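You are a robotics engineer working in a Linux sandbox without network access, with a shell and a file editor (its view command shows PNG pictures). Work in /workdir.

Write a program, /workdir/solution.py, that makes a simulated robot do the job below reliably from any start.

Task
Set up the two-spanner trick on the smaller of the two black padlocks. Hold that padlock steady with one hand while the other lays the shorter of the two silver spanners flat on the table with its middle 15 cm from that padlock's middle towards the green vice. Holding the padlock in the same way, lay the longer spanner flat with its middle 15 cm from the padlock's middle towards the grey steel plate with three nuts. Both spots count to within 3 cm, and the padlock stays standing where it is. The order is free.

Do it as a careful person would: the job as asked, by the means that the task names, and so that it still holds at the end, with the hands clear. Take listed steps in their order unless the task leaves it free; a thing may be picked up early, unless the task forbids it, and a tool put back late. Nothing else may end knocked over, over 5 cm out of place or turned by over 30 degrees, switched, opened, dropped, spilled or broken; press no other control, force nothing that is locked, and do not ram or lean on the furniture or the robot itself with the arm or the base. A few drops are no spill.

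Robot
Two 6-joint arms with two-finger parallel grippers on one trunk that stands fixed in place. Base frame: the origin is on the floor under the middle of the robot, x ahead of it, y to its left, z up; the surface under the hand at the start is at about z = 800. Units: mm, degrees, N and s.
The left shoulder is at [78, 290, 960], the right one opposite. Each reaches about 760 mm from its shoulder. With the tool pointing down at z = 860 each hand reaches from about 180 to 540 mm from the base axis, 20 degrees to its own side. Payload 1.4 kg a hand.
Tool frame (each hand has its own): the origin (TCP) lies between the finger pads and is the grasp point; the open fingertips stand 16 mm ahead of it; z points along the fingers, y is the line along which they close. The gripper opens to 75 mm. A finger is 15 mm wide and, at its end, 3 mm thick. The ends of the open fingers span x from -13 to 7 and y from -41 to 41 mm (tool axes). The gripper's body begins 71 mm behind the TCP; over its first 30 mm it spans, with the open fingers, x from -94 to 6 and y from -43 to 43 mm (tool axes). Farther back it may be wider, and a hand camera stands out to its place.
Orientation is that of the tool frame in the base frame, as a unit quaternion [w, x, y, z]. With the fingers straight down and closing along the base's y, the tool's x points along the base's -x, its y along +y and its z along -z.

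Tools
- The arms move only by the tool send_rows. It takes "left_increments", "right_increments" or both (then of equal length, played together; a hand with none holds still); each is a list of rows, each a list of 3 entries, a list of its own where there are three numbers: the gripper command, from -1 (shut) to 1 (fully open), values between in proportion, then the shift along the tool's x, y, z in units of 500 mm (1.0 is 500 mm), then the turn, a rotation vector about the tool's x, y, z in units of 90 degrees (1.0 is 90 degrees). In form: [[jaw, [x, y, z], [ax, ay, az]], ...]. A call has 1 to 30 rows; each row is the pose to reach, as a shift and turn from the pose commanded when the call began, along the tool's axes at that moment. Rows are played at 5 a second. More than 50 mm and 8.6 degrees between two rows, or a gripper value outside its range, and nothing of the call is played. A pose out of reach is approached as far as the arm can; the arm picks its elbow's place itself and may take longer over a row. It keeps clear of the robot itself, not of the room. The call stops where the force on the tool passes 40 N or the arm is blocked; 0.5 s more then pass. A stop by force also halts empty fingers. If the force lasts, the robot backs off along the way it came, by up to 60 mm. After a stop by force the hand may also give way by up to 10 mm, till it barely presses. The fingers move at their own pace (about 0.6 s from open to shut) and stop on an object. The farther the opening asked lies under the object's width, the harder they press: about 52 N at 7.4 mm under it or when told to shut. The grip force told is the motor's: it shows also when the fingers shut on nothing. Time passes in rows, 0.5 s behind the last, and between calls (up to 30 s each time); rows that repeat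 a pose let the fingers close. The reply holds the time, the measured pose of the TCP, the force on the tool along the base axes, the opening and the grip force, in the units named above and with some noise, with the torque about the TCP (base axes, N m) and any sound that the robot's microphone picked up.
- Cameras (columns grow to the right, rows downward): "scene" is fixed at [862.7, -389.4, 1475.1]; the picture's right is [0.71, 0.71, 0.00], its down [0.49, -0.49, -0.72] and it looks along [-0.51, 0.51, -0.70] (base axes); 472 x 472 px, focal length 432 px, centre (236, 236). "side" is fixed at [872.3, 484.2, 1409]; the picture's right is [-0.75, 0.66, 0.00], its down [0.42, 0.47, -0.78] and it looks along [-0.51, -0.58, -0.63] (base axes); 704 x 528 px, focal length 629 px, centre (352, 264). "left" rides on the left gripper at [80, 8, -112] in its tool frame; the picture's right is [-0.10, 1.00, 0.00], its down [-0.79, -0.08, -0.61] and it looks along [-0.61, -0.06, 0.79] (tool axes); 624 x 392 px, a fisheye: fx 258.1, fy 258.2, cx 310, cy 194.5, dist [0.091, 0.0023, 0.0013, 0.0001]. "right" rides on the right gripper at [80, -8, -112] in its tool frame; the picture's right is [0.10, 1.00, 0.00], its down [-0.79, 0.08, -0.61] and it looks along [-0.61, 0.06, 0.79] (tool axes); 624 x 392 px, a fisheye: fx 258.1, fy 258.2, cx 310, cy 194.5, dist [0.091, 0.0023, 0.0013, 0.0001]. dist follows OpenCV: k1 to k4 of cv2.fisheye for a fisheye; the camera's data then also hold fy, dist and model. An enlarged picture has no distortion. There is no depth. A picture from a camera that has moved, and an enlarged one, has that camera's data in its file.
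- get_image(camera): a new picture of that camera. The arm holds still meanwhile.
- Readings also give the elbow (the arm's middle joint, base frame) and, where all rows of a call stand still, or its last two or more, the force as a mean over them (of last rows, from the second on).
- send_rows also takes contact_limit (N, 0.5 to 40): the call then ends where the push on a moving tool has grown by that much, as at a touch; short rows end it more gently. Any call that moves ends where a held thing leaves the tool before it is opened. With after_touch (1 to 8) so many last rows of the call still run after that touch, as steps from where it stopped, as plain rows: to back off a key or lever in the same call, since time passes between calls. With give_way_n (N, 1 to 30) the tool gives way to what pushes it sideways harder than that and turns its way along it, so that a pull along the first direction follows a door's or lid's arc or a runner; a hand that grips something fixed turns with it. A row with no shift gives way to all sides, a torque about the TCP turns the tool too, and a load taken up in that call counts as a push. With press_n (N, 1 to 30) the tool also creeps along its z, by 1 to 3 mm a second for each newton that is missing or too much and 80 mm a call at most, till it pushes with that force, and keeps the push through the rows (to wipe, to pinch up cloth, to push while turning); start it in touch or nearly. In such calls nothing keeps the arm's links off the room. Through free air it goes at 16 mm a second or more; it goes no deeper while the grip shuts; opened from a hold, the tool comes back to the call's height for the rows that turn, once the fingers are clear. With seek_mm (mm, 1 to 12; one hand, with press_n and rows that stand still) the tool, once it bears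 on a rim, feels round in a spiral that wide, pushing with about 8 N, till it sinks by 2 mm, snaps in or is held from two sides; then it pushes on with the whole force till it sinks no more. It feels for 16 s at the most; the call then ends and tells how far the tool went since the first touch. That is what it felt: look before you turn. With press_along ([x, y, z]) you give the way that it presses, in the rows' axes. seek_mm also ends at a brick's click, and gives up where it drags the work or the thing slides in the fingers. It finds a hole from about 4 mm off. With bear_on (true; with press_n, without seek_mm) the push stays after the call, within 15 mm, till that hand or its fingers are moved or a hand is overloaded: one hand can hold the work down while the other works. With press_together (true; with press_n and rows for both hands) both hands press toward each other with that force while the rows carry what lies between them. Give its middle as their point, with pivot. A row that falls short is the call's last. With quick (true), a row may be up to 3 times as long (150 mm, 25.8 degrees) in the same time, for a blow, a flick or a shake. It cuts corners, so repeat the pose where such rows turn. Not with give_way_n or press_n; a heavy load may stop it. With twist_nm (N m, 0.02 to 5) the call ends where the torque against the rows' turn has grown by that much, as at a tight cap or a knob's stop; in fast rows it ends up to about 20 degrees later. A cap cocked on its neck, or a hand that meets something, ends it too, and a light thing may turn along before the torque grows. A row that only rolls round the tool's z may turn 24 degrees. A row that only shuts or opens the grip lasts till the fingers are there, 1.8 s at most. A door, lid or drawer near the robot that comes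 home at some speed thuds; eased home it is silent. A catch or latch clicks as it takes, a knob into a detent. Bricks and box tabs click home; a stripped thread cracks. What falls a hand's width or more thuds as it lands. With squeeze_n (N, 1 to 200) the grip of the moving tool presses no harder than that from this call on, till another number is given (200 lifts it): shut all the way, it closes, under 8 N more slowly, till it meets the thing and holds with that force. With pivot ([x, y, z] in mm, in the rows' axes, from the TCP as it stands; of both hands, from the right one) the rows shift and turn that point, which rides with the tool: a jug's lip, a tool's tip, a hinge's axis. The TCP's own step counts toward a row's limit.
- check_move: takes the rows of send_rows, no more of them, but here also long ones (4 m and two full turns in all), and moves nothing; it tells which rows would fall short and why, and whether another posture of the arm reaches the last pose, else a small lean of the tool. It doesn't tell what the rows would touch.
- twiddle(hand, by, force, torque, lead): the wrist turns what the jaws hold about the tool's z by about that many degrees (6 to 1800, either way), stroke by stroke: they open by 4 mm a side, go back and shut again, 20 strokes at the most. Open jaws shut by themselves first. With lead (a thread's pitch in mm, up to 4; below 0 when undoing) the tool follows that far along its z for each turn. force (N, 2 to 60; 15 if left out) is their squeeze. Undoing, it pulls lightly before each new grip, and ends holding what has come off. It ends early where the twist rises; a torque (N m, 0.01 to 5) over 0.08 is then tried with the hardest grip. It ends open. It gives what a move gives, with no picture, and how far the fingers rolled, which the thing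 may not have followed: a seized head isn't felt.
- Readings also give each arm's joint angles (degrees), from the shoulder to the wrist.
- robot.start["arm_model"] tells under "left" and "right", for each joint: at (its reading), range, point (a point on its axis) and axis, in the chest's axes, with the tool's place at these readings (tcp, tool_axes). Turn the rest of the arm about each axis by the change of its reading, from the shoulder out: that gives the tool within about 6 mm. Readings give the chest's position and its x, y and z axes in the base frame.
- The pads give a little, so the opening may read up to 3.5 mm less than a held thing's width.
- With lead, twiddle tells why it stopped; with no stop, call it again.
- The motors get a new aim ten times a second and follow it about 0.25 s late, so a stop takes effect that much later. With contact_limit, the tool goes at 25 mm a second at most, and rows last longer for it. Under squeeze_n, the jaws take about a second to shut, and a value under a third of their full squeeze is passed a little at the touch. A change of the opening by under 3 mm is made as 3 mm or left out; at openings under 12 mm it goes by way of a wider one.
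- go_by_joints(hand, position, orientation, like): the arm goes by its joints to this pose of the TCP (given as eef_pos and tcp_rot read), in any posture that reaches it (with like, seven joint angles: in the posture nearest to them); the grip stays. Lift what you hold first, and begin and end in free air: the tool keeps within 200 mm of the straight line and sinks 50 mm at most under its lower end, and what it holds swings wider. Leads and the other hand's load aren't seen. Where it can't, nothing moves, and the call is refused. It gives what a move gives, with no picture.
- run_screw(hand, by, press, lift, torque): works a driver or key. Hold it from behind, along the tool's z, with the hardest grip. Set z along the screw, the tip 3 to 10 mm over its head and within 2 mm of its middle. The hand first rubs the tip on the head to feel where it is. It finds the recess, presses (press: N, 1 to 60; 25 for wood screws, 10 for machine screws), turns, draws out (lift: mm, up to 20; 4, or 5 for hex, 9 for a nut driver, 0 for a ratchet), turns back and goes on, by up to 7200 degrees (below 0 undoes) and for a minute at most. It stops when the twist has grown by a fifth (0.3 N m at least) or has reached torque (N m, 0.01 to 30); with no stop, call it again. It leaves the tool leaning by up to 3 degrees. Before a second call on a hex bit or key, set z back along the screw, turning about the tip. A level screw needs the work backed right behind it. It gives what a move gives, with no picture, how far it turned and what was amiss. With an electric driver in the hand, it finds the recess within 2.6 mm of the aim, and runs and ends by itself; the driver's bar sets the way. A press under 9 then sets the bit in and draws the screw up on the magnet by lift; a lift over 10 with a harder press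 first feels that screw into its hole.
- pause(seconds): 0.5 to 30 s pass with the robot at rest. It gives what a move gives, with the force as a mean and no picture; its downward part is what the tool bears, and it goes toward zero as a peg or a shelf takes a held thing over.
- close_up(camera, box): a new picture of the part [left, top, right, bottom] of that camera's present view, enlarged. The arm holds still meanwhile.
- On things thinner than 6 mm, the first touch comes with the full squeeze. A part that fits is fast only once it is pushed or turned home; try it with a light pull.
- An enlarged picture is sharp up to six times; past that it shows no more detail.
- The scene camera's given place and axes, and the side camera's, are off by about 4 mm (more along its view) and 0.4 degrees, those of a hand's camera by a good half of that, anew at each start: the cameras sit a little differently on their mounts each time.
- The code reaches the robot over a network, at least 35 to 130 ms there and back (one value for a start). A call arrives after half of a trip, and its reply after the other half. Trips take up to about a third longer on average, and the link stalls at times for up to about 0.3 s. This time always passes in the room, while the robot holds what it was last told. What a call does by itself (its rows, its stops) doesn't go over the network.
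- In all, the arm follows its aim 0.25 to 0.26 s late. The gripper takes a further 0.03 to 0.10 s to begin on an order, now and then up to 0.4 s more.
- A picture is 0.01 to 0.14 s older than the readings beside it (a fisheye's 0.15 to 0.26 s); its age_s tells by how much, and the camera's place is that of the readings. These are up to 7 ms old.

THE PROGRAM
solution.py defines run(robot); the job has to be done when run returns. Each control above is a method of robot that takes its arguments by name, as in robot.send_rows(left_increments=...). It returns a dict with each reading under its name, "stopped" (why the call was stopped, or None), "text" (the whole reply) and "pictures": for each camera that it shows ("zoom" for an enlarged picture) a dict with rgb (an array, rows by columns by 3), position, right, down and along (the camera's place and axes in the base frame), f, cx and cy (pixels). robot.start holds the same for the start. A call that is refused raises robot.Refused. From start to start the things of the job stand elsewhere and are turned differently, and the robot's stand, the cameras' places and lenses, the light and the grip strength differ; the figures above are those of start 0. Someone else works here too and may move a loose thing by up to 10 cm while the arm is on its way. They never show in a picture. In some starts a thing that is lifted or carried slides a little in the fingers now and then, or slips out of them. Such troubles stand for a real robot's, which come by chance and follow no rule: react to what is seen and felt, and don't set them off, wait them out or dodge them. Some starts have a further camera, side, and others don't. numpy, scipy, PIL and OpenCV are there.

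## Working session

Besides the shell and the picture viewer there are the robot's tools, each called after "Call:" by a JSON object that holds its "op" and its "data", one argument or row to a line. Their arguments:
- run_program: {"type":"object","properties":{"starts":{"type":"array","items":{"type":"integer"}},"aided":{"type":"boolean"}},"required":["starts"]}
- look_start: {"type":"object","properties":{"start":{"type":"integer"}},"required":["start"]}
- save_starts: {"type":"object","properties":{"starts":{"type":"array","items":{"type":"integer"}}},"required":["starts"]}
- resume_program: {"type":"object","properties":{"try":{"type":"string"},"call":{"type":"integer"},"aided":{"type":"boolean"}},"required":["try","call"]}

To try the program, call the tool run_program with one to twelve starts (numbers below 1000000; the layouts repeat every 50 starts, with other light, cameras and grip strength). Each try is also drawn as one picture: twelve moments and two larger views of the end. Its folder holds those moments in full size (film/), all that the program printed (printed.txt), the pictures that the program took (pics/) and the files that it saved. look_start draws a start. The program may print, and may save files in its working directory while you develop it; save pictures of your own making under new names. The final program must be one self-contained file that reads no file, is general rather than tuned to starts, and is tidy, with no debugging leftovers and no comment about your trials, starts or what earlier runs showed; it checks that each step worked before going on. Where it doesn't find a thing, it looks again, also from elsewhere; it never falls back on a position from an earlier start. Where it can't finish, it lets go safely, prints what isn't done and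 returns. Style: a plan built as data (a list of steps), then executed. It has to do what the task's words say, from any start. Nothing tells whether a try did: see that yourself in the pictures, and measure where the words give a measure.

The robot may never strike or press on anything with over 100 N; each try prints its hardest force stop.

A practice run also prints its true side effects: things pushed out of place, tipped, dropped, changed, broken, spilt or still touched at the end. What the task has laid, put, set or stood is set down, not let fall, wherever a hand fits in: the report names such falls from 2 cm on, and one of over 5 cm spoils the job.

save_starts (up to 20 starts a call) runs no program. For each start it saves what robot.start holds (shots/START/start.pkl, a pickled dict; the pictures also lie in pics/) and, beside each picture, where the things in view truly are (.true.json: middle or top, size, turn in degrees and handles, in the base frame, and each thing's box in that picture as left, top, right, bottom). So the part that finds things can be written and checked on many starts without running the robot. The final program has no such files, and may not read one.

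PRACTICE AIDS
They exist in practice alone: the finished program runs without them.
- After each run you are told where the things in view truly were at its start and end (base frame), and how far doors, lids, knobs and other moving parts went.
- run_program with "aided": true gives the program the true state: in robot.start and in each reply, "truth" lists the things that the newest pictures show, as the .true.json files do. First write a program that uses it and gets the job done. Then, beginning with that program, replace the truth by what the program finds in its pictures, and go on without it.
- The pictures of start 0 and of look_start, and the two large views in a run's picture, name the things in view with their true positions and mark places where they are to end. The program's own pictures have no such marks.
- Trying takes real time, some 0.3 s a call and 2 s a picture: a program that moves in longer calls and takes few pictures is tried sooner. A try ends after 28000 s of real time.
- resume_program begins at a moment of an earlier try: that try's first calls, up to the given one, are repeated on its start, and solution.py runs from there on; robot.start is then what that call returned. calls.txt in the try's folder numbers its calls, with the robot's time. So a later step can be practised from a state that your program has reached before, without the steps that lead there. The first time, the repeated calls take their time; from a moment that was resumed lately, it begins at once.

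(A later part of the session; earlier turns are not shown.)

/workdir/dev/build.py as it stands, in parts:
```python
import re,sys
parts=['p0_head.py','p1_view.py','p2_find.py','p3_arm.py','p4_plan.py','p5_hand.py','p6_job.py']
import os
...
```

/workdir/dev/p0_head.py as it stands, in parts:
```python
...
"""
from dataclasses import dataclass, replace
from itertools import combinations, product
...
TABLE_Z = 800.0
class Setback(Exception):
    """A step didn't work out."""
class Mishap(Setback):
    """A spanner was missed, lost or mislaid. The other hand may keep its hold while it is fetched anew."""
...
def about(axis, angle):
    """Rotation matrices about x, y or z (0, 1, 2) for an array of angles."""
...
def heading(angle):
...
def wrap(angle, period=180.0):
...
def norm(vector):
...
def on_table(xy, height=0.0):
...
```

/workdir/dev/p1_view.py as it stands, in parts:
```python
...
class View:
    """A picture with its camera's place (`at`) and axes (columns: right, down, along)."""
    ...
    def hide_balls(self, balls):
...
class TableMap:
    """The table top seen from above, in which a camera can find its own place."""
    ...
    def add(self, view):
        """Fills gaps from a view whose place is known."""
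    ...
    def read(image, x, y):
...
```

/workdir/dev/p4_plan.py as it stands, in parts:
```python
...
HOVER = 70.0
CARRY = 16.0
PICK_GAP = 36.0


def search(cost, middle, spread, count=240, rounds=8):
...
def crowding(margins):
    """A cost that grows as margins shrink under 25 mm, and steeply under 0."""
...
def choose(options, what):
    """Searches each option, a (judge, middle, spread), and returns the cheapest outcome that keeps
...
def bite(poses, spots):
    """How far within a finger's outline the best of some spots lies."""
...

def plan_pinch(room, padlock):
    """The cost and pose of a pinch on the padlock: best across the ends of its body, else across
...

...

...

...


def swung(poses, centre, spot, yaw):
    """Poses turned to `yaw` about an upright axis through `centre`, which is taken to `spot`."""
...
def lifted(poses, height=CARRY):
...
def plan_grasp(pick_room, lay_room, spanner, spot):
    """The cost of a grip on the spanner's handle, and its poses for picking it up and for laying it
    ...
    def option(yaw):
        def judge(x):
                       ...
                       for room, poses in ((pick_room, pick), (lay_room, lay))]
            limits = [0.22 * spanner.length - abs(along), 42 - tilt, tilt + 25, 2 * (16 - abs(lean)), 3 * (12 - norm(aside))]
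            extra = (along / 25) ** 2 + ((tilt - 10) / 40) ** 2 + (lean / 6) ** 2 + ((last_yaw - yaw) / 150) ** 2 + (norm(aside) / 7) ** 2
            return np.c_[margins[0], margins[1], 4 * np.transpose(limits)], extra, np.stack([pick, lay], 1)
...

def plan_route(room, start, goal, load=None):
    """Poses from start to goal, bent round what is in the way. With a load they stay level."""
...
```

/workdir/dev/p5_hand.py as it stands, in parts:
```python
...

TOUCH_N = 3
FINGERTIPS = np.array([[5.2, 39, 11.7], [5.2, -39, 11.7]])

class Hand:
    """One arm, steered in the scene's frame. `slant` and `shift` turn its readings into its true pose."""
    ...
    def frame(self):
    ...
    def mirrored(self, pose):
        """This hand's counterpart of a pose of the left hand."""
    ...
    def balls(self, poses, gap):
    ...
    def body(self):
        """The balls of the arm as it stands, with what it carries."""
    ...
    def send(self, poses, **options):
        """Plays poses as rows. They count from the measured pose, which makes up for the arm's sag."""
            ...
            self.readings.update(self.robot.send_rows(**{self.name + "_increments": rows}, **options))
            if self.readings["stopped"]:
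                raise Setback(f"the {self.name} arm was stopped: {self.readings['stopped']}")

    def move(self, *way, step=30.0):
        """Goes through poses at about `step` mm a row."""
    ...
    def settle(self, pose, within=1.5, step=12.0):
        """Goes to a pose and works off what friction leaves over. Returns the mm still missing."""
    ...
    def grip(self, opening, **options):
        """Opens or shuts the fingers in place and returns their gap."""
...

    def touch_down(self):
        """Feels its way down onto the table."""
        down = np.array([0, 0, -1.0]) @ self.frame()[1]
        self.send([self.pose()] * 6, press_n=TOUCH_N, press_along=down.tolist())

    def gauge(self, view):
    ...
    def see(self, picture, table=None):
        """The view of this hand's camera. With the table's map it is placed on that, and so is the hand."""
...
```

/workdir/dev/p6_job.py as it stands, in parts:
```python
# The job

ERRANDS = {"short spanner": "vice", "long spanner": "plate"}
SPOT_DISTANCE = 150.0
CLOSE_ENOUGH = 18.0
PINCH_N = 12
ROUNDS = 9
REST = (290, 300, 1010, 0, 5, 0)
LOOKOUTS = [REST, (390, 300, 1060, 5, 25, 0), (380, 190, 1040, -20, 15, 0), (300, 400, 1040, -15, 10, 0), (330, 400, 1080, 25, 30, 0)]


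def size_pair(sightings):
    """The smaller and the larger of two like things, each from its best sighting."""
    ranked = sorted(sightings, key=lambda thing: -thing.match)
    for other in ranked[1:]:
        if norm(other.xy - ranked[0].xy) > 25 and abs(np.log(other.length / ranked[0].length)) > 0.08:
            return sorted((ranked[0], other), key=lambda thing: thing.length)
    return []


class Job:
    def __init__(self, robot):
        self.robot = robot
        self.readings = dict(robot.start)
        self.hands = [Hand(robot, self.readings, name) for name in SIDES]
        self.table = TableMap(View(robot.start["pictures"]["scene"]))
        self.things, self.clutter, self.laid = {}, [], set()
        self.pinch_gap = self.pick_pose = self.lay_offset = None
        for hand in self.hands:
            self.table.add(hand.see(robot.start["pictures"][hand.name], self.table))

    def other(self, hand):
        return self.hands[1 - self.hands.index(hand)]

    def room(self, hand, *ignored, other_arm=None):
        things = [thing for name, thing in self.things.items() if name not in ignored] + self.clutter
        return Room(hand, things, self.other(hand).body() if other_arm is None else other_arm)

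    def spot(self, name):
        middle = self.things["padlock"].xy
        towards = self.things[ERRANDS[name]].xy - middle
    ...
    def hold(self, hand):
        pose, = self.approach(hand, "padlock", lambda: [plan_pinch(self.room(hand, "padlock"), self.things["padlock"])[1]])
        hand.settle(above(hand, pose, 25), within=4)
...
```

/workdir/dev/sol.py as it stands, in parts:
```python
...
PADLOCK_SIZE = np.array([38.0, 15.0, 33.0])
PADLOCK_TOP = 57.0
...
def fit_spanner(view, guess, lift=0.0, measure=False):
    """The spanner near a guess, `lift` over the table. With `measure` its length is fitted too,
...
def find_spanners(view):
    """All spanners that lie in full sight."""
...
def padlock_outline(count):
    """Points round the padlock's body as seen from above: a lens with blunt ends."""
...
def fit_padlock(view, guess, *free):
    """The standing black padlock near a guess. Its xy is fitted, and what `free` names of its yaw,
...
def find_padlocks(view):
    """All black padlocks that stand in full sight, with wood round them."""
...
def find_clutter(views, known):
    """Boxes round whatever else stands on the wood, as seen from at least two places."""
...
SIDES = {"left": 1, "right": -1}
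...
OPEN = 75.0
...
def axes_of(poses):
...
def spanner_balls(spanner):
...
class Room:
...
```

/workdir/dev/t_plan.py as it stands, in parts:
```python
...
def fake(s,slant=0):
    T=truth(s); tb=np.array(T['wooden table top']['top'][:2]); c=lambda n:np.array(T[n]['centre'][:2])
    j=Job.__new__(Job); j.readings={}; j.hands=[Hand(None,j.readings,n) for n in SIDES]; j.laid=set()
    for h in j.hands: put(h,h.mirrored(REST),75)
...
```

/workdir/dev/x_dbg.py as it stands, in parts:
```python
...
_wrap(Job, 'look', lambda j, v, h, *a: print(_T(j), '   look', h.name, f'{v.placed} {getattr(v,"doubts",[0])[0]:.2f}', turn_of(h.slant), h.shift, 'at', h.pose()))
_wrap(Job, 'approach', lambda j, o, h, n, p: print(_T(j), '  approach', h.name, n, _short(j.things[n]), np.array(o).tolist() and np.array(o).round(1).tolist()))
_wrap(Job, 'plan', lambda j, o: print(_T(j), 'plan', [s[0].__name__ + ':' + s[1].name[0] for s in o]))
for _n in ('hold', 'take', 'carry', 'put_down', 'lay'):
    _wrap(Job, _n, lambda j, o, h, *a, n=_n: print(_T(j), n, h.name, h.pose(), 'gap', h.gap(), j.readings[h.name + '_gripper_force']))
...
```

View /workdir/dev/o.jpg

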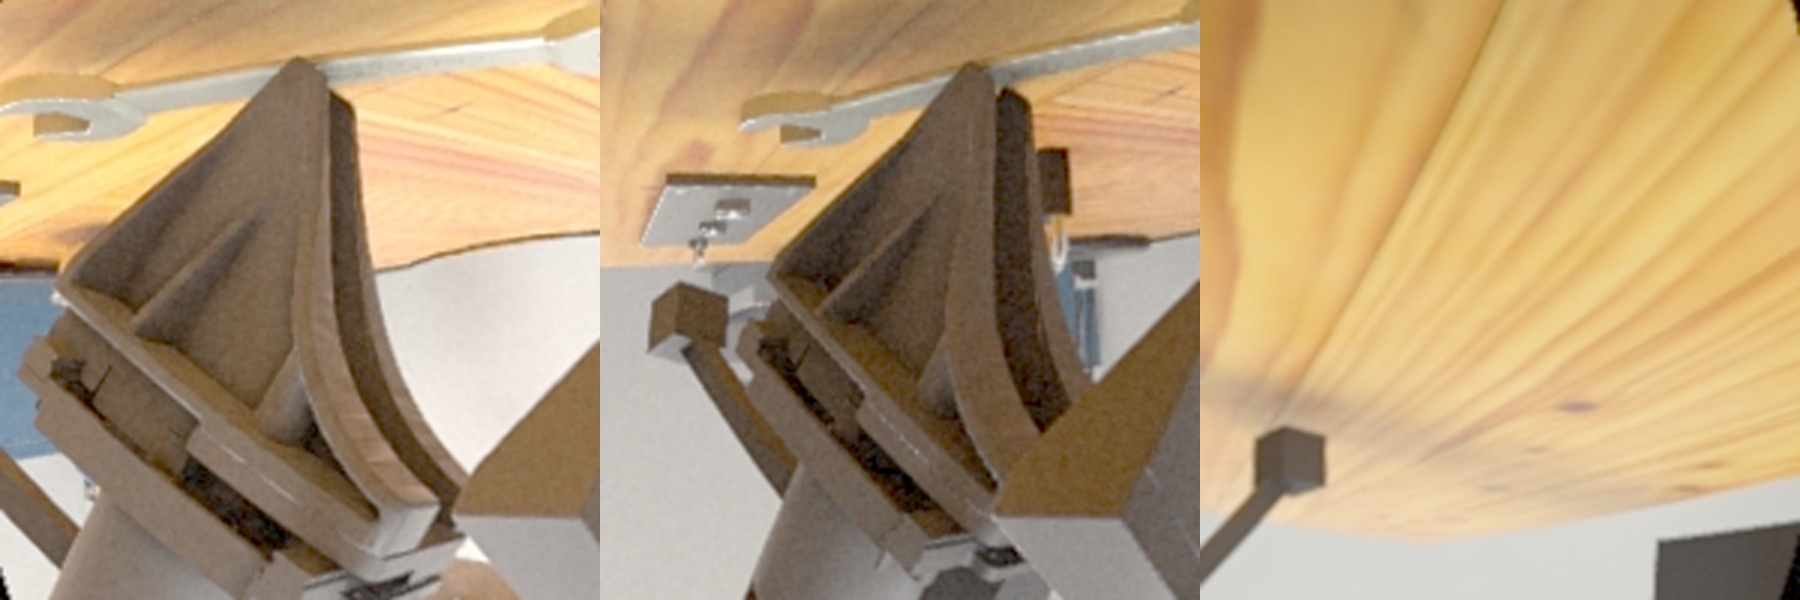

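```bash
cd /workdir/dev; python3 - <<'E'
s=open('p4_plan.py').read()
a=s.index('def plan_pinch'); b=s.index('def swung')
s=s[:a]+'''def is_flat(pose):
    """Whether the hand lies on its side, as it does to bear on the padlock."""
    return abs(pose[5]) > 45


def plan_hold(room, padlock):
    """The cost and pose of a hold on the padlock. It is pinched across its ends or else its faces,
    nearly square, as it would spin otherwise. Where that is out of reach, the shut fingers bear on
    its top with their flat side."""
    hand, bearing = room.hand, room.hand.bearing(padlock.xy)
    outline = padlock_outline(72) @ about(2, padlock.yaw)[:2, :2].T

    def margins(poses, gap, *limits):
        return np.c_[room.margins(poses, gap), room.margins(above(hand, poses, HOVER), OPEN)[:, :3] + 4, np.transpose(limits)]

    def pinch(across, skew, reluctance):
        square = bearing + wrap(padlock.yaw + across - bearing)

        def judge(x):
            yaw, tilt, lean, ahead, height = x.T
            poses = np.c_[padlock.xy + ahead[:, None] * heading(yaw), TABLE_Z + height, x[:, :3]]
            widest = outline[np.argmax(heading(yaw + 90) @ outline.T, 1)]
            edges = [on_table(padlock.xy + end * widest)[:, None] + np.outer(np.linspace(8, 29, 8), [0, 0, 1]) for end in (1, -1)]
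            limits = (4 * (np.minimum(*(bite(poses, edge) for edge in edges)) - 2),
                      3 * (height - tip_depth(poses, padlock.length) - 5), 4 * (skew - abs(yaw - square)))
            extra = ((yaw - bearing) / 80) ** 2 + ((yaw - square) / skew) ** 2 + ((tilt - 25) / 60) ** 2 + (lean / 5) ** 2
            return margins(poses, OPEN, *limits), extra + reluctance, poses

        return judge, [square, 35, 0, 0, 26], [skew / 2, 20, 3, 6, 7]

    def bear(side):
        def judge(x):
            yaw, lean, along = x.T
            poses = np.c_[np.zeros((len(x), 3)), yaw - 90 * side, 0 * yaw, side * lean]
            flat = np.c_[(along - 12) / 2, -side * (3 + (16 - along) * np.tan(np.radians(90 - FLAT_LEAN))), along]
            poses[:, :3] = on_table(padlock.xy, PADLOCK_TOP) - np.einsum("nij,nj->ni", axes_of(poses), flat)
            extra = ((yaw - bearing) / 60) ** 2 + ((lean - FLAT_LEAN) / 4) ** 2 + ((along - 2) / 4) ** 2
            return margins(poses, 0, 5 * (8 - abs(lean - FLAT_LEAN)), 5 * (10 - along)), extra + 12, poses

        return judge, [bearing, FLAT_LEAN, 2], [10, 3, 3]

    return choose([pinch(90, 18, 0), pinch(0, 10, 3), bear(1), bear(-1)], "hold the padlock")


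'''+s[b:]
s=s.replace('PICK_GAP = 36.0\n','PICK_GAP = 36.0\nFLAT_LEAN = 72.0\n')
s=s.replace('3 * (12 - norm(aside))','4 * (8 - norm(aside))').replace('(norm(aside) / 7)','(norm(aside) / 5)')
s=s.replace('def plan_route','''def plan_wait(room, start, lay, load):
    """Where a carried spanner can wait, short of its spot, for the other hand to hold the padlock."""
    poses = lifted(lay) + np.pad(50 * heading(np.arange(0, 360, 15.0)), ((0, 0), (0, 4)))
    return poses[np.argmin(crowding(room.margins(poses, PICK_GAP, load)) + norm(poses[:, :2] - start[:2]) / 200)]


def plan_route''')
open('p4_plan.py','w').write(s)

s=open('p5_hand.py').read()
s=s.replace('''            if self.readings["stopped"]:
''','''            if self.load is not None and self.gap() < EMPTY:
                raise Mishap(f"the spanner slipped out of the {self.name} hand")
            if self.readings["stopped"]:
''')
s=s.replace('TOUCH_N = 3\n','EMPTY = 4.0\n')
s=s.replace('''    def touch_down(self):
        """Feels its way down onto the table."""
        down = np.array([0, 0, -1.0]) @ self.frame()[1]
        self.send([self.pose()] * 6, press_n=TOUCH_N, press_along=down.tolist())
''','''    def press(self, force, **options):
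        """Feels its way straight down until it pushes with that force."""
        down = np.array([0, 0, -1.0]) @ self.frame()[1]
        self.send([self.pose()] * 7, press_n=force, press_along=down.tolist(), **options)
''')
open('p5_hand.py','w').write(s)

open('p6_job.py','w').write('''# The job

ERRANDS = {"short spanner": "vice", "long spanner": "plate"}
SPOT_DISTANCE = 150.0
CLOSE_ENOUGH = 16.0
TOUCH_N, BEAR_N, PINCH_N, GRASP_N = 3, 5, 12, 200
MOST_MISHAPS, MOST_SETBACKS = 15, 7
REST = (290, 300, 1010, 0, 5, 0)
LOOKOUTS = [REST, (390, 300, 1060, 5, 25, 0), (380, 190, 1040, -20, 15, 0), (300, 400, 1040, -15, 10, 0), (330, 400, 1080, 25, 30, 0)]


def size_pair(sightings):
    """The smaller and the larger of two like things, each from its best sighting."""
    ranked = sorted(sightings, key=lambda thing: -thing.match)
    for other in ranked[1:]:
        if norm(other.xy - ranked[0].xy) > 25 and abs(np.log(other.length / ranked[0].length)) > 0.08:
            return sorted((ranked[0], other), key=lambda thing: thing.length)
    return []


class Job:
    def __init__(self, robot):
        self.robot = robot
        self.readings = dict(robot.start)
        self.hands = [Hand(robot, self.readings, name) for name in SIDES]
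        self.table = TableMap(View(robot.start["pictures"]["scene"]))
        self.things, self.clutter, self.laid = {}, [], set()
        self.errand = self.lay_offset = None
        self.holder = self.hold_marks = None
        for hand in self.hands:
            view = hand.see(robot.start["pictures"][hand.name], self.table)
            if view.placed:
                self.table.add(view)

    def other(self, hand):
        return self.hands[1 - self.hands.index(hand)]

    def room(self, hand, *ignored, other_arm=None):
        things = [thing for name, thing in self.things.items() if name not in ignored] + self.clutter
        return Room(hand, things, self.other(hand).body() if other_arm is None else other_arm)

    def spot(self, name):
        middle = self.things["padlock"].xy
        towards = self.things[ERRANDS[name]].xy - middle
        return middle + SPOT_DISTANCE * towards / norm(towards)

    def lay_pose(self, name):
        return self.lay_offset + np.pad(self.spot(name), (0, 4))

    def unfinished(self):
        return [name for name in ERRANDS if name not in self.laid or norm(self.things[name].xy - self.spot(name)) > CLOSE_ENOUGH]

    # Looking

    def look(self, hand, locate=True):
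        self.readings.update(self.robot.pause(seconds=0.5))
        view = hand.see(self.robot.get_image(camera=hand.name)["pictures"][hand.name], self.table if locate else None)
        view.hide_balls(self.other(hand).body())
        return view

    def overview(self):
        view = View(self.robot.get_image(camera="scene")["pictures"]["scene"])
        view.placed = True
        for hand in self.hands:
            view.hide_balls(hand.body())
        return view

    def views(self, hands):
        return [view for view in (*map(self.look, hands), self.overview()) if view.placed]

    def survey(self):
        """Looks from one place after another until all things are found, and ends at rest."""
        spanners, padlocks, views = [], [], []
        for lookout in LOOKOUTS:
            for hand in self.hands:
                self.travel(hand, hand.mirrored(lookout))
            for view in self.views(self.hands):
                views.append(view)
                self.table.add(view)
                spanners += find_spanners(view)
                padlocks += find_padlocks(view)
                for name, find in (("vice", find_vice), ("plate", find_plate)):
                    thing = name not in self.things and find(view)
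                    if thing:
                        self.things[name] = thing
            found = dict([*zip(ERRANDS, size_pair(spanners)), *zip(["padlock"], size_pair(padlocks))])
            missing = [name for name in ("padlock", *ERRANDS) if name not in found]
            missing += [name for name in ERRANDS.values() if name not in self.things]
            if not missing:
                break
        self.things.update(found)
        self.clutter = find_clutter(views, self.things.values())
        for hand in self.hands:
            self.rest(hand)
        if missing:
            raise Setback("not found: " + ", ".join(missing))

    def find_again(self, hand, name):
        """Looks for a spanner that isn't where it was: from where the hand is, then from farther off."""
        before = self.things[name]
        for lookout in (hand.pose(), hand.mirrored(REST)):
            self.travel(hand, lookout)
            alike = [spanner for view in self.views([hand]) for spanner in find_spanners(view)
                     if abs(np.log(spanner.length / before.length)) < 0.06]
            if alike:
                self.things[name] = replace(max(alike, key=lambda spanner: spanner.match), length=before.length)
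                return
        raise Setback(f"the {name} is out of sight")

    def sight_spanner(self, hand, name):
        """Notes where the hand's camera sees the spanner, and returns how far off it was expected."""
        before = self.things[name]
        seen = fit_spanner(self.look(hand), before)
        if seen.match < 0.5:
            raise Mishap(f"the {name} isn't where it was")
        self.things[name] = seen
        return norm(seen.xy - before.xy) + abs(wrap(seen.yaw - before.yaw))

    def sight_padlock(self, hand, locate=True):
        """Like sight_spanner. Where the view isn't placed on the table, it is the hand's place that
        is corrected, by the padlock's place and size in the picture."""
        view, before = self.look(hand, locate), self.things["padlock"]
        seen = fit_padlock(view, before, "yaw", "length") if view.placed else fit_padlock(view, before, "rise")
        error = on_table(before.xy) - on_table(seen.xy, seen.rise)
        if seen.match < 0.5 or norm(error) > (35 if locate else 12) or abs(seen.length / PADLOCK_SIZE[0] - 1) > 0.2:
            raise Setback("the padlock isn't where it was")
        if view.placed:
            self.things["padlock"] = seen
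        else:
            hand.shift = hand.shift + error
        return norm(error)

    def approach(self, hand, sight, plan):
        """Brings the hand over the first pose that `plan` gives, takes a sight from there and plans
        anew, until both stay as they are. Returns that plan."""
        poses = plan()
        for _ in range(4):
            self.travel(hand, above(hand, poses[0], HOVER))
            change, poses = sight(), plan()
            if change < 15 and norm(above(hand, poses[0], HOVER) - hand.pose()) < 35:
                return poses
        raise Setback(f"the {hand.name} hand doesn't get a steady sight")

    # Steps

    def travel(self, hand, goal):
        if norm(goal - hand.pose()) > 12:
            hand.move(*plan_route(self.room(hand), hand.pose(), goal))
            hand.settle(goal, within=8)

    def rest(self, hand):
        self.travel(hand, hand.mirrored(REST))

    def hold(self, hand):
        """Pinches the padlock or bears on it, after centring the hand by sight on the way down."""
        pose, = self.approach(hand, lambda: self.sight_padlock(hand),
                              lambda: [plan_hold(self.room(hand, "padlock"), self.things["padlock"])[1]])
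        if is_flat(pose):
            hand.grip(0)
        ready = lifted(pose, 7 * is_flat(pose))
        for stage in (above(hand, pose, 30), ready):
            hand.settle(stage, within=3)
            self.sight_padlock(hand, locate=False)
        if hand.settle(ready, within=1.2) > 6:
            raise Setback("the hand didn't get to the padlock")
        if is_flat(pose):
            hand.press(BEAR_N, bear_on=True)
            held = abs(hand.pose()[2] - pose[2]) < 5
        else:
            padlock = self.things["padlock"]
            width = np.ptp(padlock_outline(72) @ heading(pose[3] + 90 - padlock.yaw))
            held = -4 < hand.grip(0, squeeze_n=PINCH_N) - width < 2.5
        if not held:
            raise Setback("the hand doesn't hold the padlock")
        self.holder, self.hold_marks = hand, (hand.gap(), hand.pose()[2])

    def check_hold(self):
        gap, height = self.hold_marks
        if abs(self.holder.gap() - gap) > 2.5 or abs(self.holder.pose()[2] - height) > 5:
            raise Setback("the hold on the padlock was lost")

    def take(self, hand, name, holder_arm):
        def plan():
            return plan_grasp(self.room(hand, name), self.room(hand, name, other_arm=holder_arm), self.things[name], self.spot(name))[1]

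        self.errand = hand, name
        self.laid.discard(name)
        pick, lay = self.approach(hand, lambda: self.sight_spanner(hand, name), plan)
        aimed_at = self.things[name].xy
        hand.opening = PICK_GAP
        hand.settle(above(hand, pick, 25), within=4)
        if self.sight_spanner(hand, name) > 12:
            raise Mishap(f"the {name} has moved")
        spanner = self.things[name]
        pick[:2] += spanner.xy - aimed_at
        hand.settle(lifted(pick, 5), within=2.5)
        hand.press(TOUCH_N)
        if not 0.05 < hand.grip(0, squeeze_n=GRASP_N) / spanner.length < 0.1:
            raise Mishap(f"the fingers didn't close on the {name}'s handle")
        hand.load = into_tool(spanner_balls(spanner), pick)
        self.lay_offset = lay - np.pad(self.spot(name), (0, 4))
        hand.settle(lifted(pick, 0.7 * CARRY), within=4)

    def carry(self, hand, name, holder_arm):
        """Carries the spanner low over the table to its spot; short of it while the padlock isn't held."""
        goal = lifted(self.lay_pose(name))
        if self.holder is None:
            goal = plan_wait(self.room(hand, name, other_arm=holder_arm), hand.pose(), self.lay_pose(name), hand.load)
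        way = plan_route(self.room(hand, name), hand.pose(), goal, hand.load)
        for leg in np.array_split(way, 1 + int(norm(goal - hand.pose()) / 80)):
            hand.move(*leg, step=20)

    def lay(self, hand, name):
        """Sets the spanner down while the padlock is held, and looks at where it lies."""
        self.look(hand)
        hand.settle(lifted(self.lay_pose(name), 7), within=3)
        self.check_hold()
        self.things[name] = replace(self.things[name], xy=self.spot(name), yaw=self.lay_offset[3])
        self.release(hand)
        self.check_hold()
        self.sight_spanner(hand, name)
        self.laid.add(name)
        if name in self.unfinished():
            raise Mishap(f"the {name} lies beside its spot")

    def release(self, hand):
        """Sets down what the hand carries, opens the fingers if they hold anything, and draws them up."""
        carrying, hand.load = hand.load is not None, None
        if hand is self.holder:
            self.holder = None
        if hand.opening == 0 and hand.gap() > EMPTY:
            if carrying:
                hand.press(TOUCH_N)
            hand.grip(min(hand.gap() + 23, OPEN))
        pose = hand.pose()
        if pose[2] < TABLE_Z + HOVER + PADLOCK_TOP * is_flat(pose):
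            hand.settle(above(hand, pose, HOVER), within=10)
        hand.opening = OPEN

    def let_go(self):
        """Frees both hands, the holding one last, whatever state they are in."""
        for hand in sorted(self.hands, key=lambda hand: (hand is self.holder, hand.load is None)):
            for action in (self.release, self.release, self.rest):
                try:
                    action(hand)
                except (Setback, self.robot.Refused) as trouble:
                    print("Setback:", trouble)

    # Plans

    def steps(self, name, layer, early):
        """The cost and the steps of laying a spanner with one hand. With `early` it is picked up before
        the other hand holds the padlock."""
        spanner, holder = self.things[name], self.other(layer)
        cost, holder_arm, hold = 0, holder.body(), []
        if self.holder is None:
            cost, pose = plan_hold(self.room(holder, "padlock"), self.things["padlock"])
            holder_arm, hold = holder.balls(pose, PADLOCK_SIZE[0]), [(self.hold, holder)]
        lay_room = self.room(layer, name, other_arm=holder_arm)
        pick_room = self.room(layer, name) if early else lay_room
        grasp_cost, (pick, lay) = plan_grasp(pick_room, lay_room, spanner, self.spot(name))
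        load = into_tool(spanner_balls(spanner), pick)
        stop = plan_wait(lay_room, pick, lay, load) if early else lifted(pick)
        plan_route(pick_room, lifted(pick), stop, load)
        plan_route(lay_room, stop, lifted(lay), load)
        take, carry = (self.take, layer, name, holder_arm), (self.carry, layer, name, holder_arm)
        steps = [take, carry, *hold] if early else [*hold, take]
        steps += [carry, (self.lay, layer, name), (self.rest, layer), (self.release, holder), (self.rest, holder)]
        return cost + grasp_cost + 3 * early, steps

    def plan(self):
        """The steps that lay one more spanner, preferably with the hand on the side of its spot."""
        choices = [(name, layer) for name in self.unfinished() for layer in
                   sorted(self.hands, key=lambda hand: -hand.side * (self.spot(name) - self.things["padlock"].xy)[1])]
        for name, layer in [self.errand[::-1]] if self.holder else choices:
            plans = []
            for early in (False,) if self.holder else (False, True):
                with suppress(Setback):
                    plans.append(self.steps(name, layer, early))
            if plans:
                return min(plans, key=lambda pair: pair[0])[1]
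        raise Setback("there is no clear way to lay the " + " or the ".join(self.unfinished()))


def execute(steps):
    for action, *details in steps:
        action(*details)


def run(robot):
    job = Job(robot)
    preparation, mishaps, setbacks = [(job.survey,)], 0, 0
    while mishaps <= MOST_MISHAPS and setbacks <= MOST_SETBACKS:
        try:
            execute(preparation)
            if not job.unfinished():
                print("Both spanners lie on their spots.")
                return
            mishaps += len(job.laid & set(job.unfinished()))
            execute(job.plan())
            preparation = [(job.survey,)]
        except (Setback, robot.Refused) as trouble:
            print("Setback:", trouble)
            mishap = isinstance(trouble, Mishap)
            mishaps, setbacks = mishaps + mishap, setbacks + (not mishap)
            if mishap and job.holder:
                preparation = [(job.release, job.errand[0]), (job.find_again, *job.errand)]
            else:
                preparation = [(job.let_go,), (job.survey,)]
    job.let_go()
    print("Not done:", ", ".join(f"the {name} isn't laid on its spot" for name in job.unfinished()) or "the last check")
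''')
s=open('p0_head.py').read()
s=s.replace('from dataclasses','from contextlib import suppress\nfrom dataclasses')
open('p0_head.py','w').write(s)

s=open('t_plan.py').read()
s=s.replace('plan_pinch','plan_hold').replace("j.laid=set()","j.laid=set(); j.holder=None")
open('t_plan.py','w').write(s)
s=open('x_dbg.py').read()
s=s.replace("lambda j, o, h, n, p: print(_T(j), '  approach', h.name, n, _short(j.things[n]), np.array(o).tolist() and np.array(o).round(1).tolist()))","""lambda j, o, h, n, p: print(_T(j), '  approach', h.name, np.array(o).round(1).tolist()))
_wrap(Job, 'sight_padlock', lambda j, o, h, *a: print(_T(j), f'    sight padlock {o:.1f}', _short(j.things['padlock']), h.shift))
_wrap(Job, 'sight_spanner', lambda j, o, h, n: print(_T(j), f'    sight {n} {o:.1f}', _short(j.things[n]), 'spot', j.spot(n)))
_wrap(Job, 'find_again', lambda j, o, h, n: print(_T(j), '  find again', _short(j.things[n])))""").replace("'put_down', ","'release', ")
open('x_dbg.py','w').write(s)
E
python3 build.py; (python3 t_plan.py $(seq 0 24) > a.txt & python3 t_plan.py $(seq 25 49) > b.txt; wait); cat a.txt b.txt | cut -c1-150
```

```text
0 s l   hold 1.3 [34.  9. 56.  0.] [10. 46. 10.] | grasp 0.6 off 9 [-90.  36.   1.] -26 [96. 59. 69. 46.] [25. 91. 50. 46.] [22. 67. 40. 46.] 7s
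0 l r   hold 0.3 [30. -2. 49.  0.] [23. 46. 24.] | grasp 0.7 off 10 [90. 36. -0.] 30 [99. 73. 99. 46.] [23. 87. 45. 46.] [20. 74. 41. 46.] 7s
1 s l   hold 0.2 [32.  1. 25. -0.] [62. 46. 87.] | grasp 0.2 off 8 [-90.  28.  -0.] -89 [99. 80. 21. 46.] [49. 63. 34. 42.] [45. 57. 22. 38.] 9s
1 l r   hold 0.2 [32. -1. 25.  0.] [28. 23. 86.] | grasp 0.1 off 6 [90. 22. -0.] 80 [99. 87. 40. 46.] [74. 73. 26. 33.] [70. 67. 21. 33.] 10s
2 s l   hold 0.1 [32.  1. 25. -0.] [99. 46. 87.] | grasp 1.7 off 6 [-90.  16.  -6.] -92 [99. 34. 99.  4.] [33. 44. 20. 40.] [29. 38. 20. 26.] 9s
2 l r   hold 0.7 [30. -9. 43. -1.] [54. 19. 41.] | grasp 2.9 off 35 [90. 39. -1.] 53 [99. 32. 28. 46.] [99. 75. 60. 23.] [99. 32. 18. 36.] 10s
3 s l   hold 0.2 [31.  1. 25.  0.] [99. 46. 84.] | grasp 0.1 off 5 [-90.  20.  -0.] -85 [99. 78. 48. 46.] [80. 77. 25. 43.] [76. 71. 24. 41.] 9s
3 l r   hold 0.3 [33. -1. 25. -0.] [44. 23. 88.] | grasp 0.1 off 1 [-90.   6.  -0.] -36 [99. 26. 44. 46.] [79. 65. 24. 46.] [75. 32. 26. 46.] 7s
4 s l   hold 0.2 [31.  2. 25.  0.] [99. 46. 85.] | grasp 0.1 off 6 [-90.  22.   0.] -90 [99. 37. 99. 46.] [85. 78. 24. 44.] [81. 43. 25. 44.] 6s
4 l r   hold 0.3 [31. -3. 26.  0.] [61. 26. 83.] | grasp 1.0 off 15 [-90. -20.   1.] -56 [99. 27. 29. 46.] [48. 32. 23. 35.] [45. 27. 19. 35.] 10s
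5 s l   hold 0.2 [31.  3. 32. -0.] [26. 20. 68.] | grasp 0.4 off 0 [-90.  23.  -0.] -19 [44. 37. 99. 20.] [24. 78. 23. 46.] [21. 37. 23. 30.] 7s
5 l r   hold 0.3 [30. -0. 41. -0.] [24. 20. 45.] | grasp 2.1 off 25 [90. 38.  1.] 65 [46. 61.  8. 12.] [71. 79. 29. 39.] [35. 26. 10. 22.] 12s
6 s l   hold 0.1 [32.  1. 25. -0.] [99. 46. 87.] | grasp 0.1 off 4 [-90.  19.   0.] -92 [99. 74. 99. 46.] [35. 57. 24. 40.] [31. 51. 21. 40.] 7s
6 l r E hold 0.4 [31. -3. 37.  0.] [24. 20. 57.] | grasp 0.2 off 1 [90. 12.  0.] 32 [99. 94. 99. 46.] [85. 80. 23. 46.] [81. 74. 99. 20.] 11s
7 s l   hold 0.0 [32.  0. 25.  0.] [63. 46. 85.] | grasp 1.1 off 17 [-90.  38.  -0.] -37 [99. 84. 99. 46.] [16. 77. 49. 46.] [14. 73. 51. 46.] 9s
7 l r   hold 12.0 [  65. -135.   -0.   72.] [37. 46. 44.] | grasp 0.3 off 1 [-90.  19.   1.] -29 [99. 78. 23. 46.] [25. 68. 26. 39.] [22. 62. 26. 22.]
8 s l   hold 0.0 [32.  0. 25. -0.] [99. 46. 86.] | grasp 0.5 off 9 [-90.  35.   0.] -56 [99. 97. 99. 46.] [25. 91. 40. 46.] [22. 87. 45. 46.] 6s
8 l r   hold 12.0 [ 65.  31.  -0. -72.] [48. 14. 44.] | grasp 0.7 off 10 [ 90. -13.   1.] 70 [99. 12. 92. 46.] [39. 36. 28. 22.] [36. 19. 23. 22.] 12s
9 s l   hold 0.3 [31.  3. 26.  0.] [63. 46. 83.] | grasp 0.2 off 1 [90.  7. -0.] 33 [99. 59. 99. 46.] [83. 69. 24. 46.] [79. 63. 25. 46.] 7s
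9 l r   hold 0.2 [31. -2. 23.  0.] [99. 46. 88.] | grasp 0.1 off 5 [90. 23. -0.] 76 [99. 75. 24. 46.] [99. 96. 25. 37.] [99. 79. 23. 37.] 9s
10 s l   hold 0.2 [31.  3. 26.  0.] [47. 46. 83.] | grasp 0.6 off 13 [-90.  36.   0.] -88 [99. 76. 17. 46.] [99. 68. 33. 41.] [98. 53. 21. 37.] 10s
10 l r   hold 0.2 [34. -1. 25.  0.] [90. 22. 88.] | grasp 0.1 off 4 [90. 20.  0.] 79 [99. 85. 48. 46.] [86. 81. 23. 33.] [82. 76. 21. 33.] 10s
11 s l   hold 0.2 [30.  1. 40. -0.] [24. 46. 47.] | grasp 0.3 off 9 [-90.  29.   0.] -62 [99. 89. 42. 46.] [27. 73. 36. 45.] [23. 67. 17. 36.] 7s
11 l r   hold 0.2 [30. -1. 39. -0.] [24. 35. 50.] | grasp 0.2 off 6 [90. 27. -0.] 65 [99. 76. 87. 46.] [27. 69. 27. 37.] [24. 63. 21. 37.] 7s
12 s l   hold 0.0 [32.  0. 25. -0.] [91. 46. 86.] | grasp 1.8 off 23 [-90.  39.  -0.] -41 [99. 51. 99. 46.] [12. 69. 55. 46.] [10. 64. 62. 46.] 10s
12 l r E hold 12.3 [ 65.  52.  -0. -72.] [12. 25. 43.] | grasp 0.8 off 3 [90. 15. -1.] 34 [99. 56. 99. 46.] [26. 55. 51.  7.] [23. 49. 99.  7.] 13s
13 s l   hold 0.1 [31.  1. 34.  0.] [24. 46. 64.] | grasp 0.5 off 8 [-90.  34.   0.] -40 [99. 78. 99. 46.] [26. 92. 41. 46.] [23. 79. 47. 46.] 6s
13 l r   hold 0.6 [33. -6. 52. -0.] [20. 46. 20.] | grasp 0.3 off 6 [90. 26. -1.] 45 [99. 31. 99. 46.] [27. 77. 36. 46.] [24. 38. 39. 46.] 7s
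14 s l   hold 0.2 [30.  1. 34. -0.] [25. 46. 63.] | grasp 0.4 off 9 [-90.  33.   0.] -69 [99. 84. 23. 36.] [51. 87. 36. 27.] [48. 71. 24. 35.] 10s
14 l r   hold 0.2 [32. -0. 37. -0.] [24. 24. 57.] | grasp 0.2 off 6 [90. 21. -0.] 68 [99. 87. 28. 46.] [40. 67. 24. 34.] [36. 61. 20. 34.] 10s
15 s l   hold 0.1 [31.  1. 32.  0.] [24. 46. 69.] | grasp 0.4 off 7 [-90.  30.   0.] -46 [99. 74. 99. 38.] [27. 91. 35. 46.] [24. 74. 41. 36.] 7s
15 l r   hold 0.6 [34. -7. 52. -1.] [19. 46. 19.] | grasp 0.2 off 4 [90. 18.  0.] 44 [92. 51. 85. 46.] [29. 63. 26. 46.] [26. 56. 28. 46.] 7s
16 s l   hold 0.3 [31.  3. 24. -0.] [35. 37. 87.] | grasp 2.1 off 24 [ 90. -20.  -3.] 69 [99. 34. 13. 36.] [52. 42. 28. 36.] [47. 34. 12. 36.] 9s
16 l r   hold 0.1 [33. -1. 25. -0.] [99. 24. 86.] | grasp 0.1 off 5 [90. 20.  0.] 84 [99. 26. 99. 46.] [81. 80. 22. 33.] [77. 32. 22. 33.] 6s
17 s l   hold 0.2 [30.  2. 46. -0.] [24. 41. 33.] | grasp 1.8 off 10 [-90.  37.   5.] -35 [13. 31. 99. 26.] [20. 83. 38. 46.] [17. 44. 43. 33.] 11s
17 l r   hold 1.1 [34. -9. 55. -0.] [12. 34. 13.] | grasp 2.0 off 27 [90. 38. -2.] 59 [20. 48.  9. 44.] [29. 85. 36. 42.] [25. 47. 13. 31.] 12s
18 s l E hold 0.2 [31.  3. 26.  0.] [26. 39. 81.] | grasp 0.2 off 6 [-90.  25.   1.] -93 [99. 95. 99. 20.] [40. 48. 31. 42.] [36. 36. 99. 25.] 11s
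18 l r   hold 0.1 [33. -1. 25.  0.] [65. 24. 86.] | grasp 0.1 off 5 [90. 21. -0.] 85 [99. 97. 66. 46.] [35. 55. 22. 34.] [31. 49. 16. 29.] 6s
19 s l   hold 0.1 [31.  1. 25. -0.] [99. 31. 85.] | grasp 1.5 off 23 [-90.  38.   0.] -83 [99. 87.  9. 27.] [99. 82. 41. 46.] [99. 73. 16. 31.] 8s
19 l r   hold 0.4 [31. -3. 25. -0.] [25. 34. 85.] | grasp 0.3 off 1 [-90.   6.   1.] -21 [99. 92. 99. 46.] [97. 74. 24. 46.] [92. 68. 25. 38.] 5s
20 s l   hold 0.1 [30.  1. 36.  0.] [25. 46. 57.] | grasp 0.4 off 8 [-90.  32.   0.] -42 [99. 92. 76. 46.] [25. 91. 36. 46.] [22. 86. 26. 45.] 6s
20 l r   hold 1.0 [34. -9. 54. -1.] [15. 46. 16.] | grasp 0.2 off 5 [90. 22. -0.] 50 [99. 40. 99. 46.] [27. 66. 26. 44.] [23. 45. 30. 44.] 6s
21 s l   hold 0.5 [33.  5. 52.  0.] [21. 25. 20.] | grasp 0.7 off 10 [-90.  36.  -0.] -24 [71. 24. 99. 46.] [23. 88. 48. 46.] [20. 35. 51. 46.] 7s
21 l r   hold 0.5 [34. -6. 52. -0.] [19. 21. 19.] | grasp 4.6 off 12 [90. 37. -9.] 57 [ 7. 53. 15. 16.] [34. 99. 36. 43.] [12. 51.  8. 28.] 10s
22 s l   hold 0.1 [33.  1. 25.  0.] [99. 46. 86.] | grasp 0.1 off 5 [-90.  20.   0.] -93 [99. 97. 74. 46.] [55. 66. 24. 41.] [51. 60. 21. 41.] 7s
22 l r   hold 0.3 [33. -0. 29. -0.] [27. 23. 78.] | grasp 0.2 off 0 [-90.   7.   0.] -24 [99. 43. 99. 45.] [83. 71. 23. 46.] [79. 51. 24. 46.] 6s
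23 s l   hold 0.2 [32.  1. 30. -0.] [24. 46. 74.] | grasp 0.1 off 5 [-90.  23.   0.] -79 [99. 55. 99. 46.] [28. 53. 26. 45.] [24. 47. 27. 42.] 6s
23 l r   hold 0.2 [31. -1. 28.  0.] [25. 25. 78.] | grasp 0.1 off 4 [90. 20. -0.] 77 [99. 88. 66. 46.] [33. 56. 24. 33.] [29. 50. 16. 30.] 7s
24 s l   hold 0.1 [32.  1. 28. -0.] [25. 46. 78.] | grasp 0.3 off 7 [-90.  30.   0.] -50 [63. 76. 32. 46.] [26. 86. 33. 46.] [23. 71. 17. 33.] 8s
24 l r   hold 0.3 [30. -3. 46. -0.] [24. 46. 32.] | grasp 0.2 off 3 [90. 20. -0.] 39 [99. 71. 34. 46.] [27. 68. 31. 46.] [23. 62. 16. 35.] 8s
25 s l   hold 0.1 [32.  1. 25.  0.] [95. 46. 85.] | grasp 0.1 off 5 [-90.  19.   0.] -91 [45. 49. 99. 33.] [31. 51. 23. 41.] [28. 44. 22. 41.] 7s
25 l r   hold 0.3 [34. -0. 31.  0.] [25. 23. 74.] | grasp 0.3 off 6 [90. 26. -0.] 89 [99. 62. 35. 46.] [77. 64. 23. 29.] [74. 58. 19. 29.] 9s
26 s l   hold 0.2 [31.  2. 25.  0.] [99. 46. 85.] | grasp 0.2 off 1 [90.  7. -0.] 26 [99. 38. 99. 46.] [73. 63. 24. 46.] [69. 41. 28. 46.] 6s
26 l r   hold 0.4 [31. -3. 26. -0.] [76. 45. 82.] | grasp 0.2 off 0 [-90.   7.   0.] -21 [99. 78. 88. 46.] [99. 85. 22. 46.] [99. 79. 23. 46.] 7s
27 s l   hold 0.3 [30.  3. 49. -0.] [23. 46. 24.] | grasp 0.5 off 8 [-90.  33.   0.] -35 [99. 81. 87. 46.] [25. 91. 39. 46.] [22. 82. 37. 46.] 7s
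27 l r   hold 0.3 [32. -4. 50. -0.] [22. 46. 23.] | grasp 0.6 off 7 [-90.  29.   0.] -6 [99. 56. 99. 46.] [27. 90. 25. 46.] [23. 61. 23. 46.] 7s
28 s l   hold 0.2 [31.  2. 32. -0.] [24. 46. 68.] | grasp 0.1 off 6 [-90.  24.   0.] -76 [77. 40. 99. 38.] [28. 55. 27. 46.] [24. 44. 31. 44.] 5s
28 l r   hold 0.1 [31. -1. 29. -0.] [26. 26. 76.] | grasp 0.1 off 5 [90. 21.  0.] 73 [99. 73. 99. 46.] [29. 57. 24. 35.] [26. 50. 22. 35.] 6s
29 s l   hold 0.2 [31.  2. 25.  0.] [99. 41. 84.] | grasp 0.1 off 6 [-90.  22.   0.] -85 [99. 58. 78. 46.] [95. 82. 25. 44.] [91. 65. 22. 39.] 7s
29 l r   hold 0.2 [31. -2. 25.  0.] [68. 24. 85.] | grasp 0.2 off 6 [90. 27. -0.] 76 [99. 86. 27. 46.] [99. 96. 30. 37.] [99. 75. 24. 37.] 10s
30 s l   hold 0.0 [32.  1. 25. -0.] [99. 46. 86.] | grasp 0.1 off 4 [-90.  21.  -0.] -93 [99. 99. 54. 46.] [28. 59. 24. 42.] [24. 52. 17. 38.] 7s
30 l r   hold 3.3 [ 30. -89.  41.   0.] [25. 44. 46.] | grasp 0.2 off 1 [-90.   8.  -0.] -33 [99. 83. 78. 46.] [99. 78. 23. 46.] [97. 73. 24. 35.] 7s
31 s l   hold 2.4 [35. 11. 59.  1.] [ 4. 19.  4.] | grasp 1.4 off 19 [-90.  38.  -0.] -15 [99. 53. 99. 46.] [16. 76. 57. 46.] [13. 63. 58. 46.] 11s
31 l r   hold 1.4 [35. -8. 57. -1.] [ 9. 31. 10.] | grasp 1.1 off 17 [90. 38. -0.] 20 [95. 72. 28. 46.] [18. 80. 51. 46.] [16. 72. 23. 46.] 9s
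32 s l   hold 0.1 [31.  1. 32. -0.] [24. 46. 69.] | grasp 0.6 off 10 [-90.  36.  -0.] -36 [99. 68. 99. 46.] [24. 89. 44. 46.] [21. 76. 40. 46.] 6s
32 l r   hold 1.2 [34. -9. 55. -1.] [12. 46. 12.] | grasp 0.3 off 5 [-90.  26.   0.] -31 [99. 75. 99. 46.] [27. 77. 30. 46.] [24. 70. 30. 41.] 7s
33 s l   hold 0.2 [31.  2. 27. -0.] [26. 46. 81.] | grasp 0.2 off 6 [-90.  27.   0.] -93 [99. 93. 25. 46.] [46. 51. 31. 39.] [43. 42. 22. 37.] 9s
33 l r   hold 0.2 [34. -0. 25.  0.] [58. 22. 88.] | grasp 0.1 off 5 [90. 20. -0.] 80 [99. 91. 76. 46.] [49. 65. 23. 33.] [46. 59. 19. 32.] 7s
34 s l E hold 1.2 [34.  8. 53.  1.] [10. 13. 20.] | grasp 1.0 off 15 [-90.  37.  -0.] -21 [51. 74. 99. 46.] [19. 82. 52. 46.] [16. 74. 99. 20.] 9s
34 l r   hold 1.0 [34. -7. 55. -0.] [13. 46. 13.] | grasp 0.7 off 11 [90. 36. -0.] 26 [85. 54. 99. 46.] [24. 89. 47. 46.] [21. 63. 49. 46.] 7s
35 s l   hold 0.2 [32.  1. 24. -0.] [45. 46. 87.] | grasp 2.2 off 30 [-90.  38.  -0.] -94 [99. 79.  4. 46.] [41. 48. 30. 33.] [38. 38. 13. 36.] 10s
35 l r   hold 0.2 [34. -1. 26. -0.] [37. 22. 85.] | grasp 0.1 off 5 [90. 20. -0.] 80 [99. 35. 99. 46.] [62. 68. 23. 33.] [58. 40. 21. 33.] 8s
36 s l   hold 0.1 [31.  0. 37. -0.] [24. 46. 55.] | grasp 0.4 off 8 [-90.  30.   0.] -52 [99. 82. 99. 46.] [26. 85. 35. 46.] [23. 79. 39. 46.] 6s
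36 l r   hold 0.3 [29. -3. 47. -0.] [24. 46. 30.] | grasp 1.6 off 4 [-90.  21.   5.] -27 [99. 79. 99.  4.] [29. 72. 32. 46.] [26. 25. 32. 16.] 11s
37 s l   hold 0.2 [31.  2. 26.  0.] [67. 46. 83.] | grasp 0.1 off 6 [-90.  24.  -0.] -95 [99. 64. 99. 46.] [34. 46. 29. 43.] [30. 40. 26. 43.] 7s
37 l r   hold 0.2 [31. -2. 25.  0.] [46. 24. 84.] | grasp 0.2 off 0 [-90.   8.   0.] -31 [99. 44. 85. 46.] [37. 50. 24. 46.] [34. 44. 25. 46.] 6s
38 s l   hold 0.1 [31.  1. 30.  0.] [26. 45. 74.] | grasp 0.5 off 8 [-90.  35.   0.] -40 [99. 58. 99. 46.] [26. 91. 40. 46.] [23. 67. 46. 46.] 7s
38 l r   hold 0.9 [34. -8. 54. -0.] [16. 38. 16.] | grasp 0.3 off 5 [90. 25. -0.] 45 [50. 46. 46. 23.] [27. 73. 40. 37.] [24. 42. 23. 23.] 8s
39 s l   hold 0.2 [30.  1. 42.  0.] [24. 46. 43.] | grasp 0.4 off 7 [-90.  33.   0.] -52 [83. 82. 36. 46.] [26. 89. 38. 46.] [23. 78. 16. 35.] 7s
39 l r   hold 0.3 [30. -2. 48. -0.] [24. 44. 26.] | grasp 0.3 off 5 [90. 24.  0.] 29 [99. 80. 99. 46.] [26. 78. 35. 46.] [22. 72. 34. 46.] 7s
40 s l E hold 0.3 [31.  2. 25. -0.] [25. 46. 85.] | grasp 0.6 off 2 [-90.   2.  -0.] -1 [99. 86. 99. 15.] [27. 38. 22. 32.] [24. 32. 99. 18.] 9s
40 l r   hold 0.1 [31. -1. 25. -0.] [98. 46. 86.] | grasp 0.1 off 4 [90. 20. -0.] 82 [99. 75. 90. 46.] [63. 72. 22. 33.] [59. 66. 17. 31.] 7s
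41 s l   hold 0.2 [30.  2. 43. -0.] [24. 33. 39.] | grasp 0.3 off 7 [-90.  30.   1.] -54 [99. 69. 99. 46.] [27. 83. 34. 30.] [24. 77. 23. 37.] 7s
41 l r   hold 0.3 [29. -3. 47. -0.] [24. 25. 29.] | grasp 0.9 off 9 [90. 29. -0.] 58 [76. 76.  9. 46.] [38. 82. 25. 37.] [35. 72. 11. 37.] 11s
42 s l   hold 0.1 [33.  1. 24.  0.] [34. 46. 89.] | grasp 0.1 off 4 [-90.  22.   0.] -76 [99. 77. 99. 46.] [27. 59. 25. 36.] [24. 52. 25. 33.] 8s
42 l r   hold 0.3 [33. -1. 38. -0.] [24. 22. 56.] | grasp 0.2 off 2 [-90.   6.   0.] -41 [99. 26. 22. 46.] [26. 40. 24. 46.] [23. 31. 25. 46.] 8s
43 s l   hold 0.1 [34.  1. 27. -0.] [99. 20. 83.] | grasp 0.1 off 6 [-90.  23.  -0.] -71 [99. 99. 84. 46.] [27. 68. 23. 46.] [23. 62. 26. 45.] 7s
43 l r E hold 0.4 [31. -1. 43. -0.] [25. 21. 40.] | grasp 0.4 off 0 [90. 13.  0.] 35 [99. 74. 99. 13.] [53. 69. 30. 46.] [49. 64. 99. 17.] 9s
44 s l   hold 0.1 [31.  1. 34.  0.] [25. 46. 63.] | grasp 0.5 off 8 [-90.  33.   0.] -41 [99. 85. 99. 46.] [25. 91. 38. 46.] [22. 86. 38. 46.] 6s
44 l r   hold 0.8 [34. -7. 53. -1.] [17. 46. 17.] | grasp 0.3 off 5 [-90.  24.   0.] -34 [99. 98. 99. 46.] [26. 68. 26. 46.] [23. 62. 27. 22.] 9s
45 s l   hold 0.2 [30.  2. 41.  0.] [24. 43. 46.] | grasp 0.4 off 8 [-90.  31.   0.] -53 [99. 91. 26. 46.] [27. 85. 37. 46.] [24. 79. 22. 45.] 9s
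45 l r   hold 0.3 [29. -3. 45. -0.] [24. 39. 34.] | grasp 0.3 off 7 [90. 28. -1.] 63 [90. 78. 29. 46.] [26. 70. 27. 38.] [23. 64. 24. 38.] 8s
46 s l   hold 0.0 [33.  0. 25. -0.] [71. 46. 87.] | grasp 0.9 off 14 [-90.  37.  -0.] -41 [99. 82. 99. 46.] [20. 82. 47. 46.] [17. 78. 54. 46.] 6s
46 l r   hold 12.0 [  65. -135.   -0.   72.] [37. 46. 44.] | grasp 0.1 off 2 [90. 14. -1.] 40 [99. 23. 99. 46.] [26. 52. 51. 25.] [23. 29. 20. 25.] 6s
47 s l   hold 0.1 [31.  1. 29. -0.] [24. 46. 77.] | grasp 0.5 off 8 [-90.  33.   0.] -42 [78. 74. 99. 46.] [26. 93. 39. 46.] [23. 72. 45. 46.] 7s
47 l r   hold 0.6 [33. -6. 52. -0.] [19. 46. 20.] | grasp 0.2 off 4 [90. 24. -0.] 49 [99. 48. 75. 46.] [27. 69. 35. 46.] [24. 53. 31. 46.] 6s
48 s l   hold 0.1 [32.  1. 25. -0.] [99. 46. 87.] | grasp 0.1 off 5 [-90.  23.   0.] -76 [99. 59. 99. 46.] [27. 66. 23. 46.] [24. 60. 27. 46.] 5s
48 l r   hold 0.4 [30. -4. 45. -0.] [24. 29. 35.] | grasp 0.2 off 2 [-90.  13.  -0.] -20 [99. 85. 99. 46.] [74. 79. 36. 46.] [70. 74. 30. 22.] 8s
49 s l   hold 0.3 [31.  3. 25.  0.] [99. 38. 85.] | grasp 0.2 off 1 [90.  7. -0.] 25 [99. 33. 61. 46.] [99. 85. 23. 46.] [99. 37. 24. 46.] 5s
49 l r   hold 0.3 [31. -3. 24.  0.] [99. 39. 86.] | grasp 0.2 off 1 [-90.   6.   0.] -29 [99. 53. 94. 46.] [99. 83. 23. 46.] [99. 56. 25. 46.] 6s
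```

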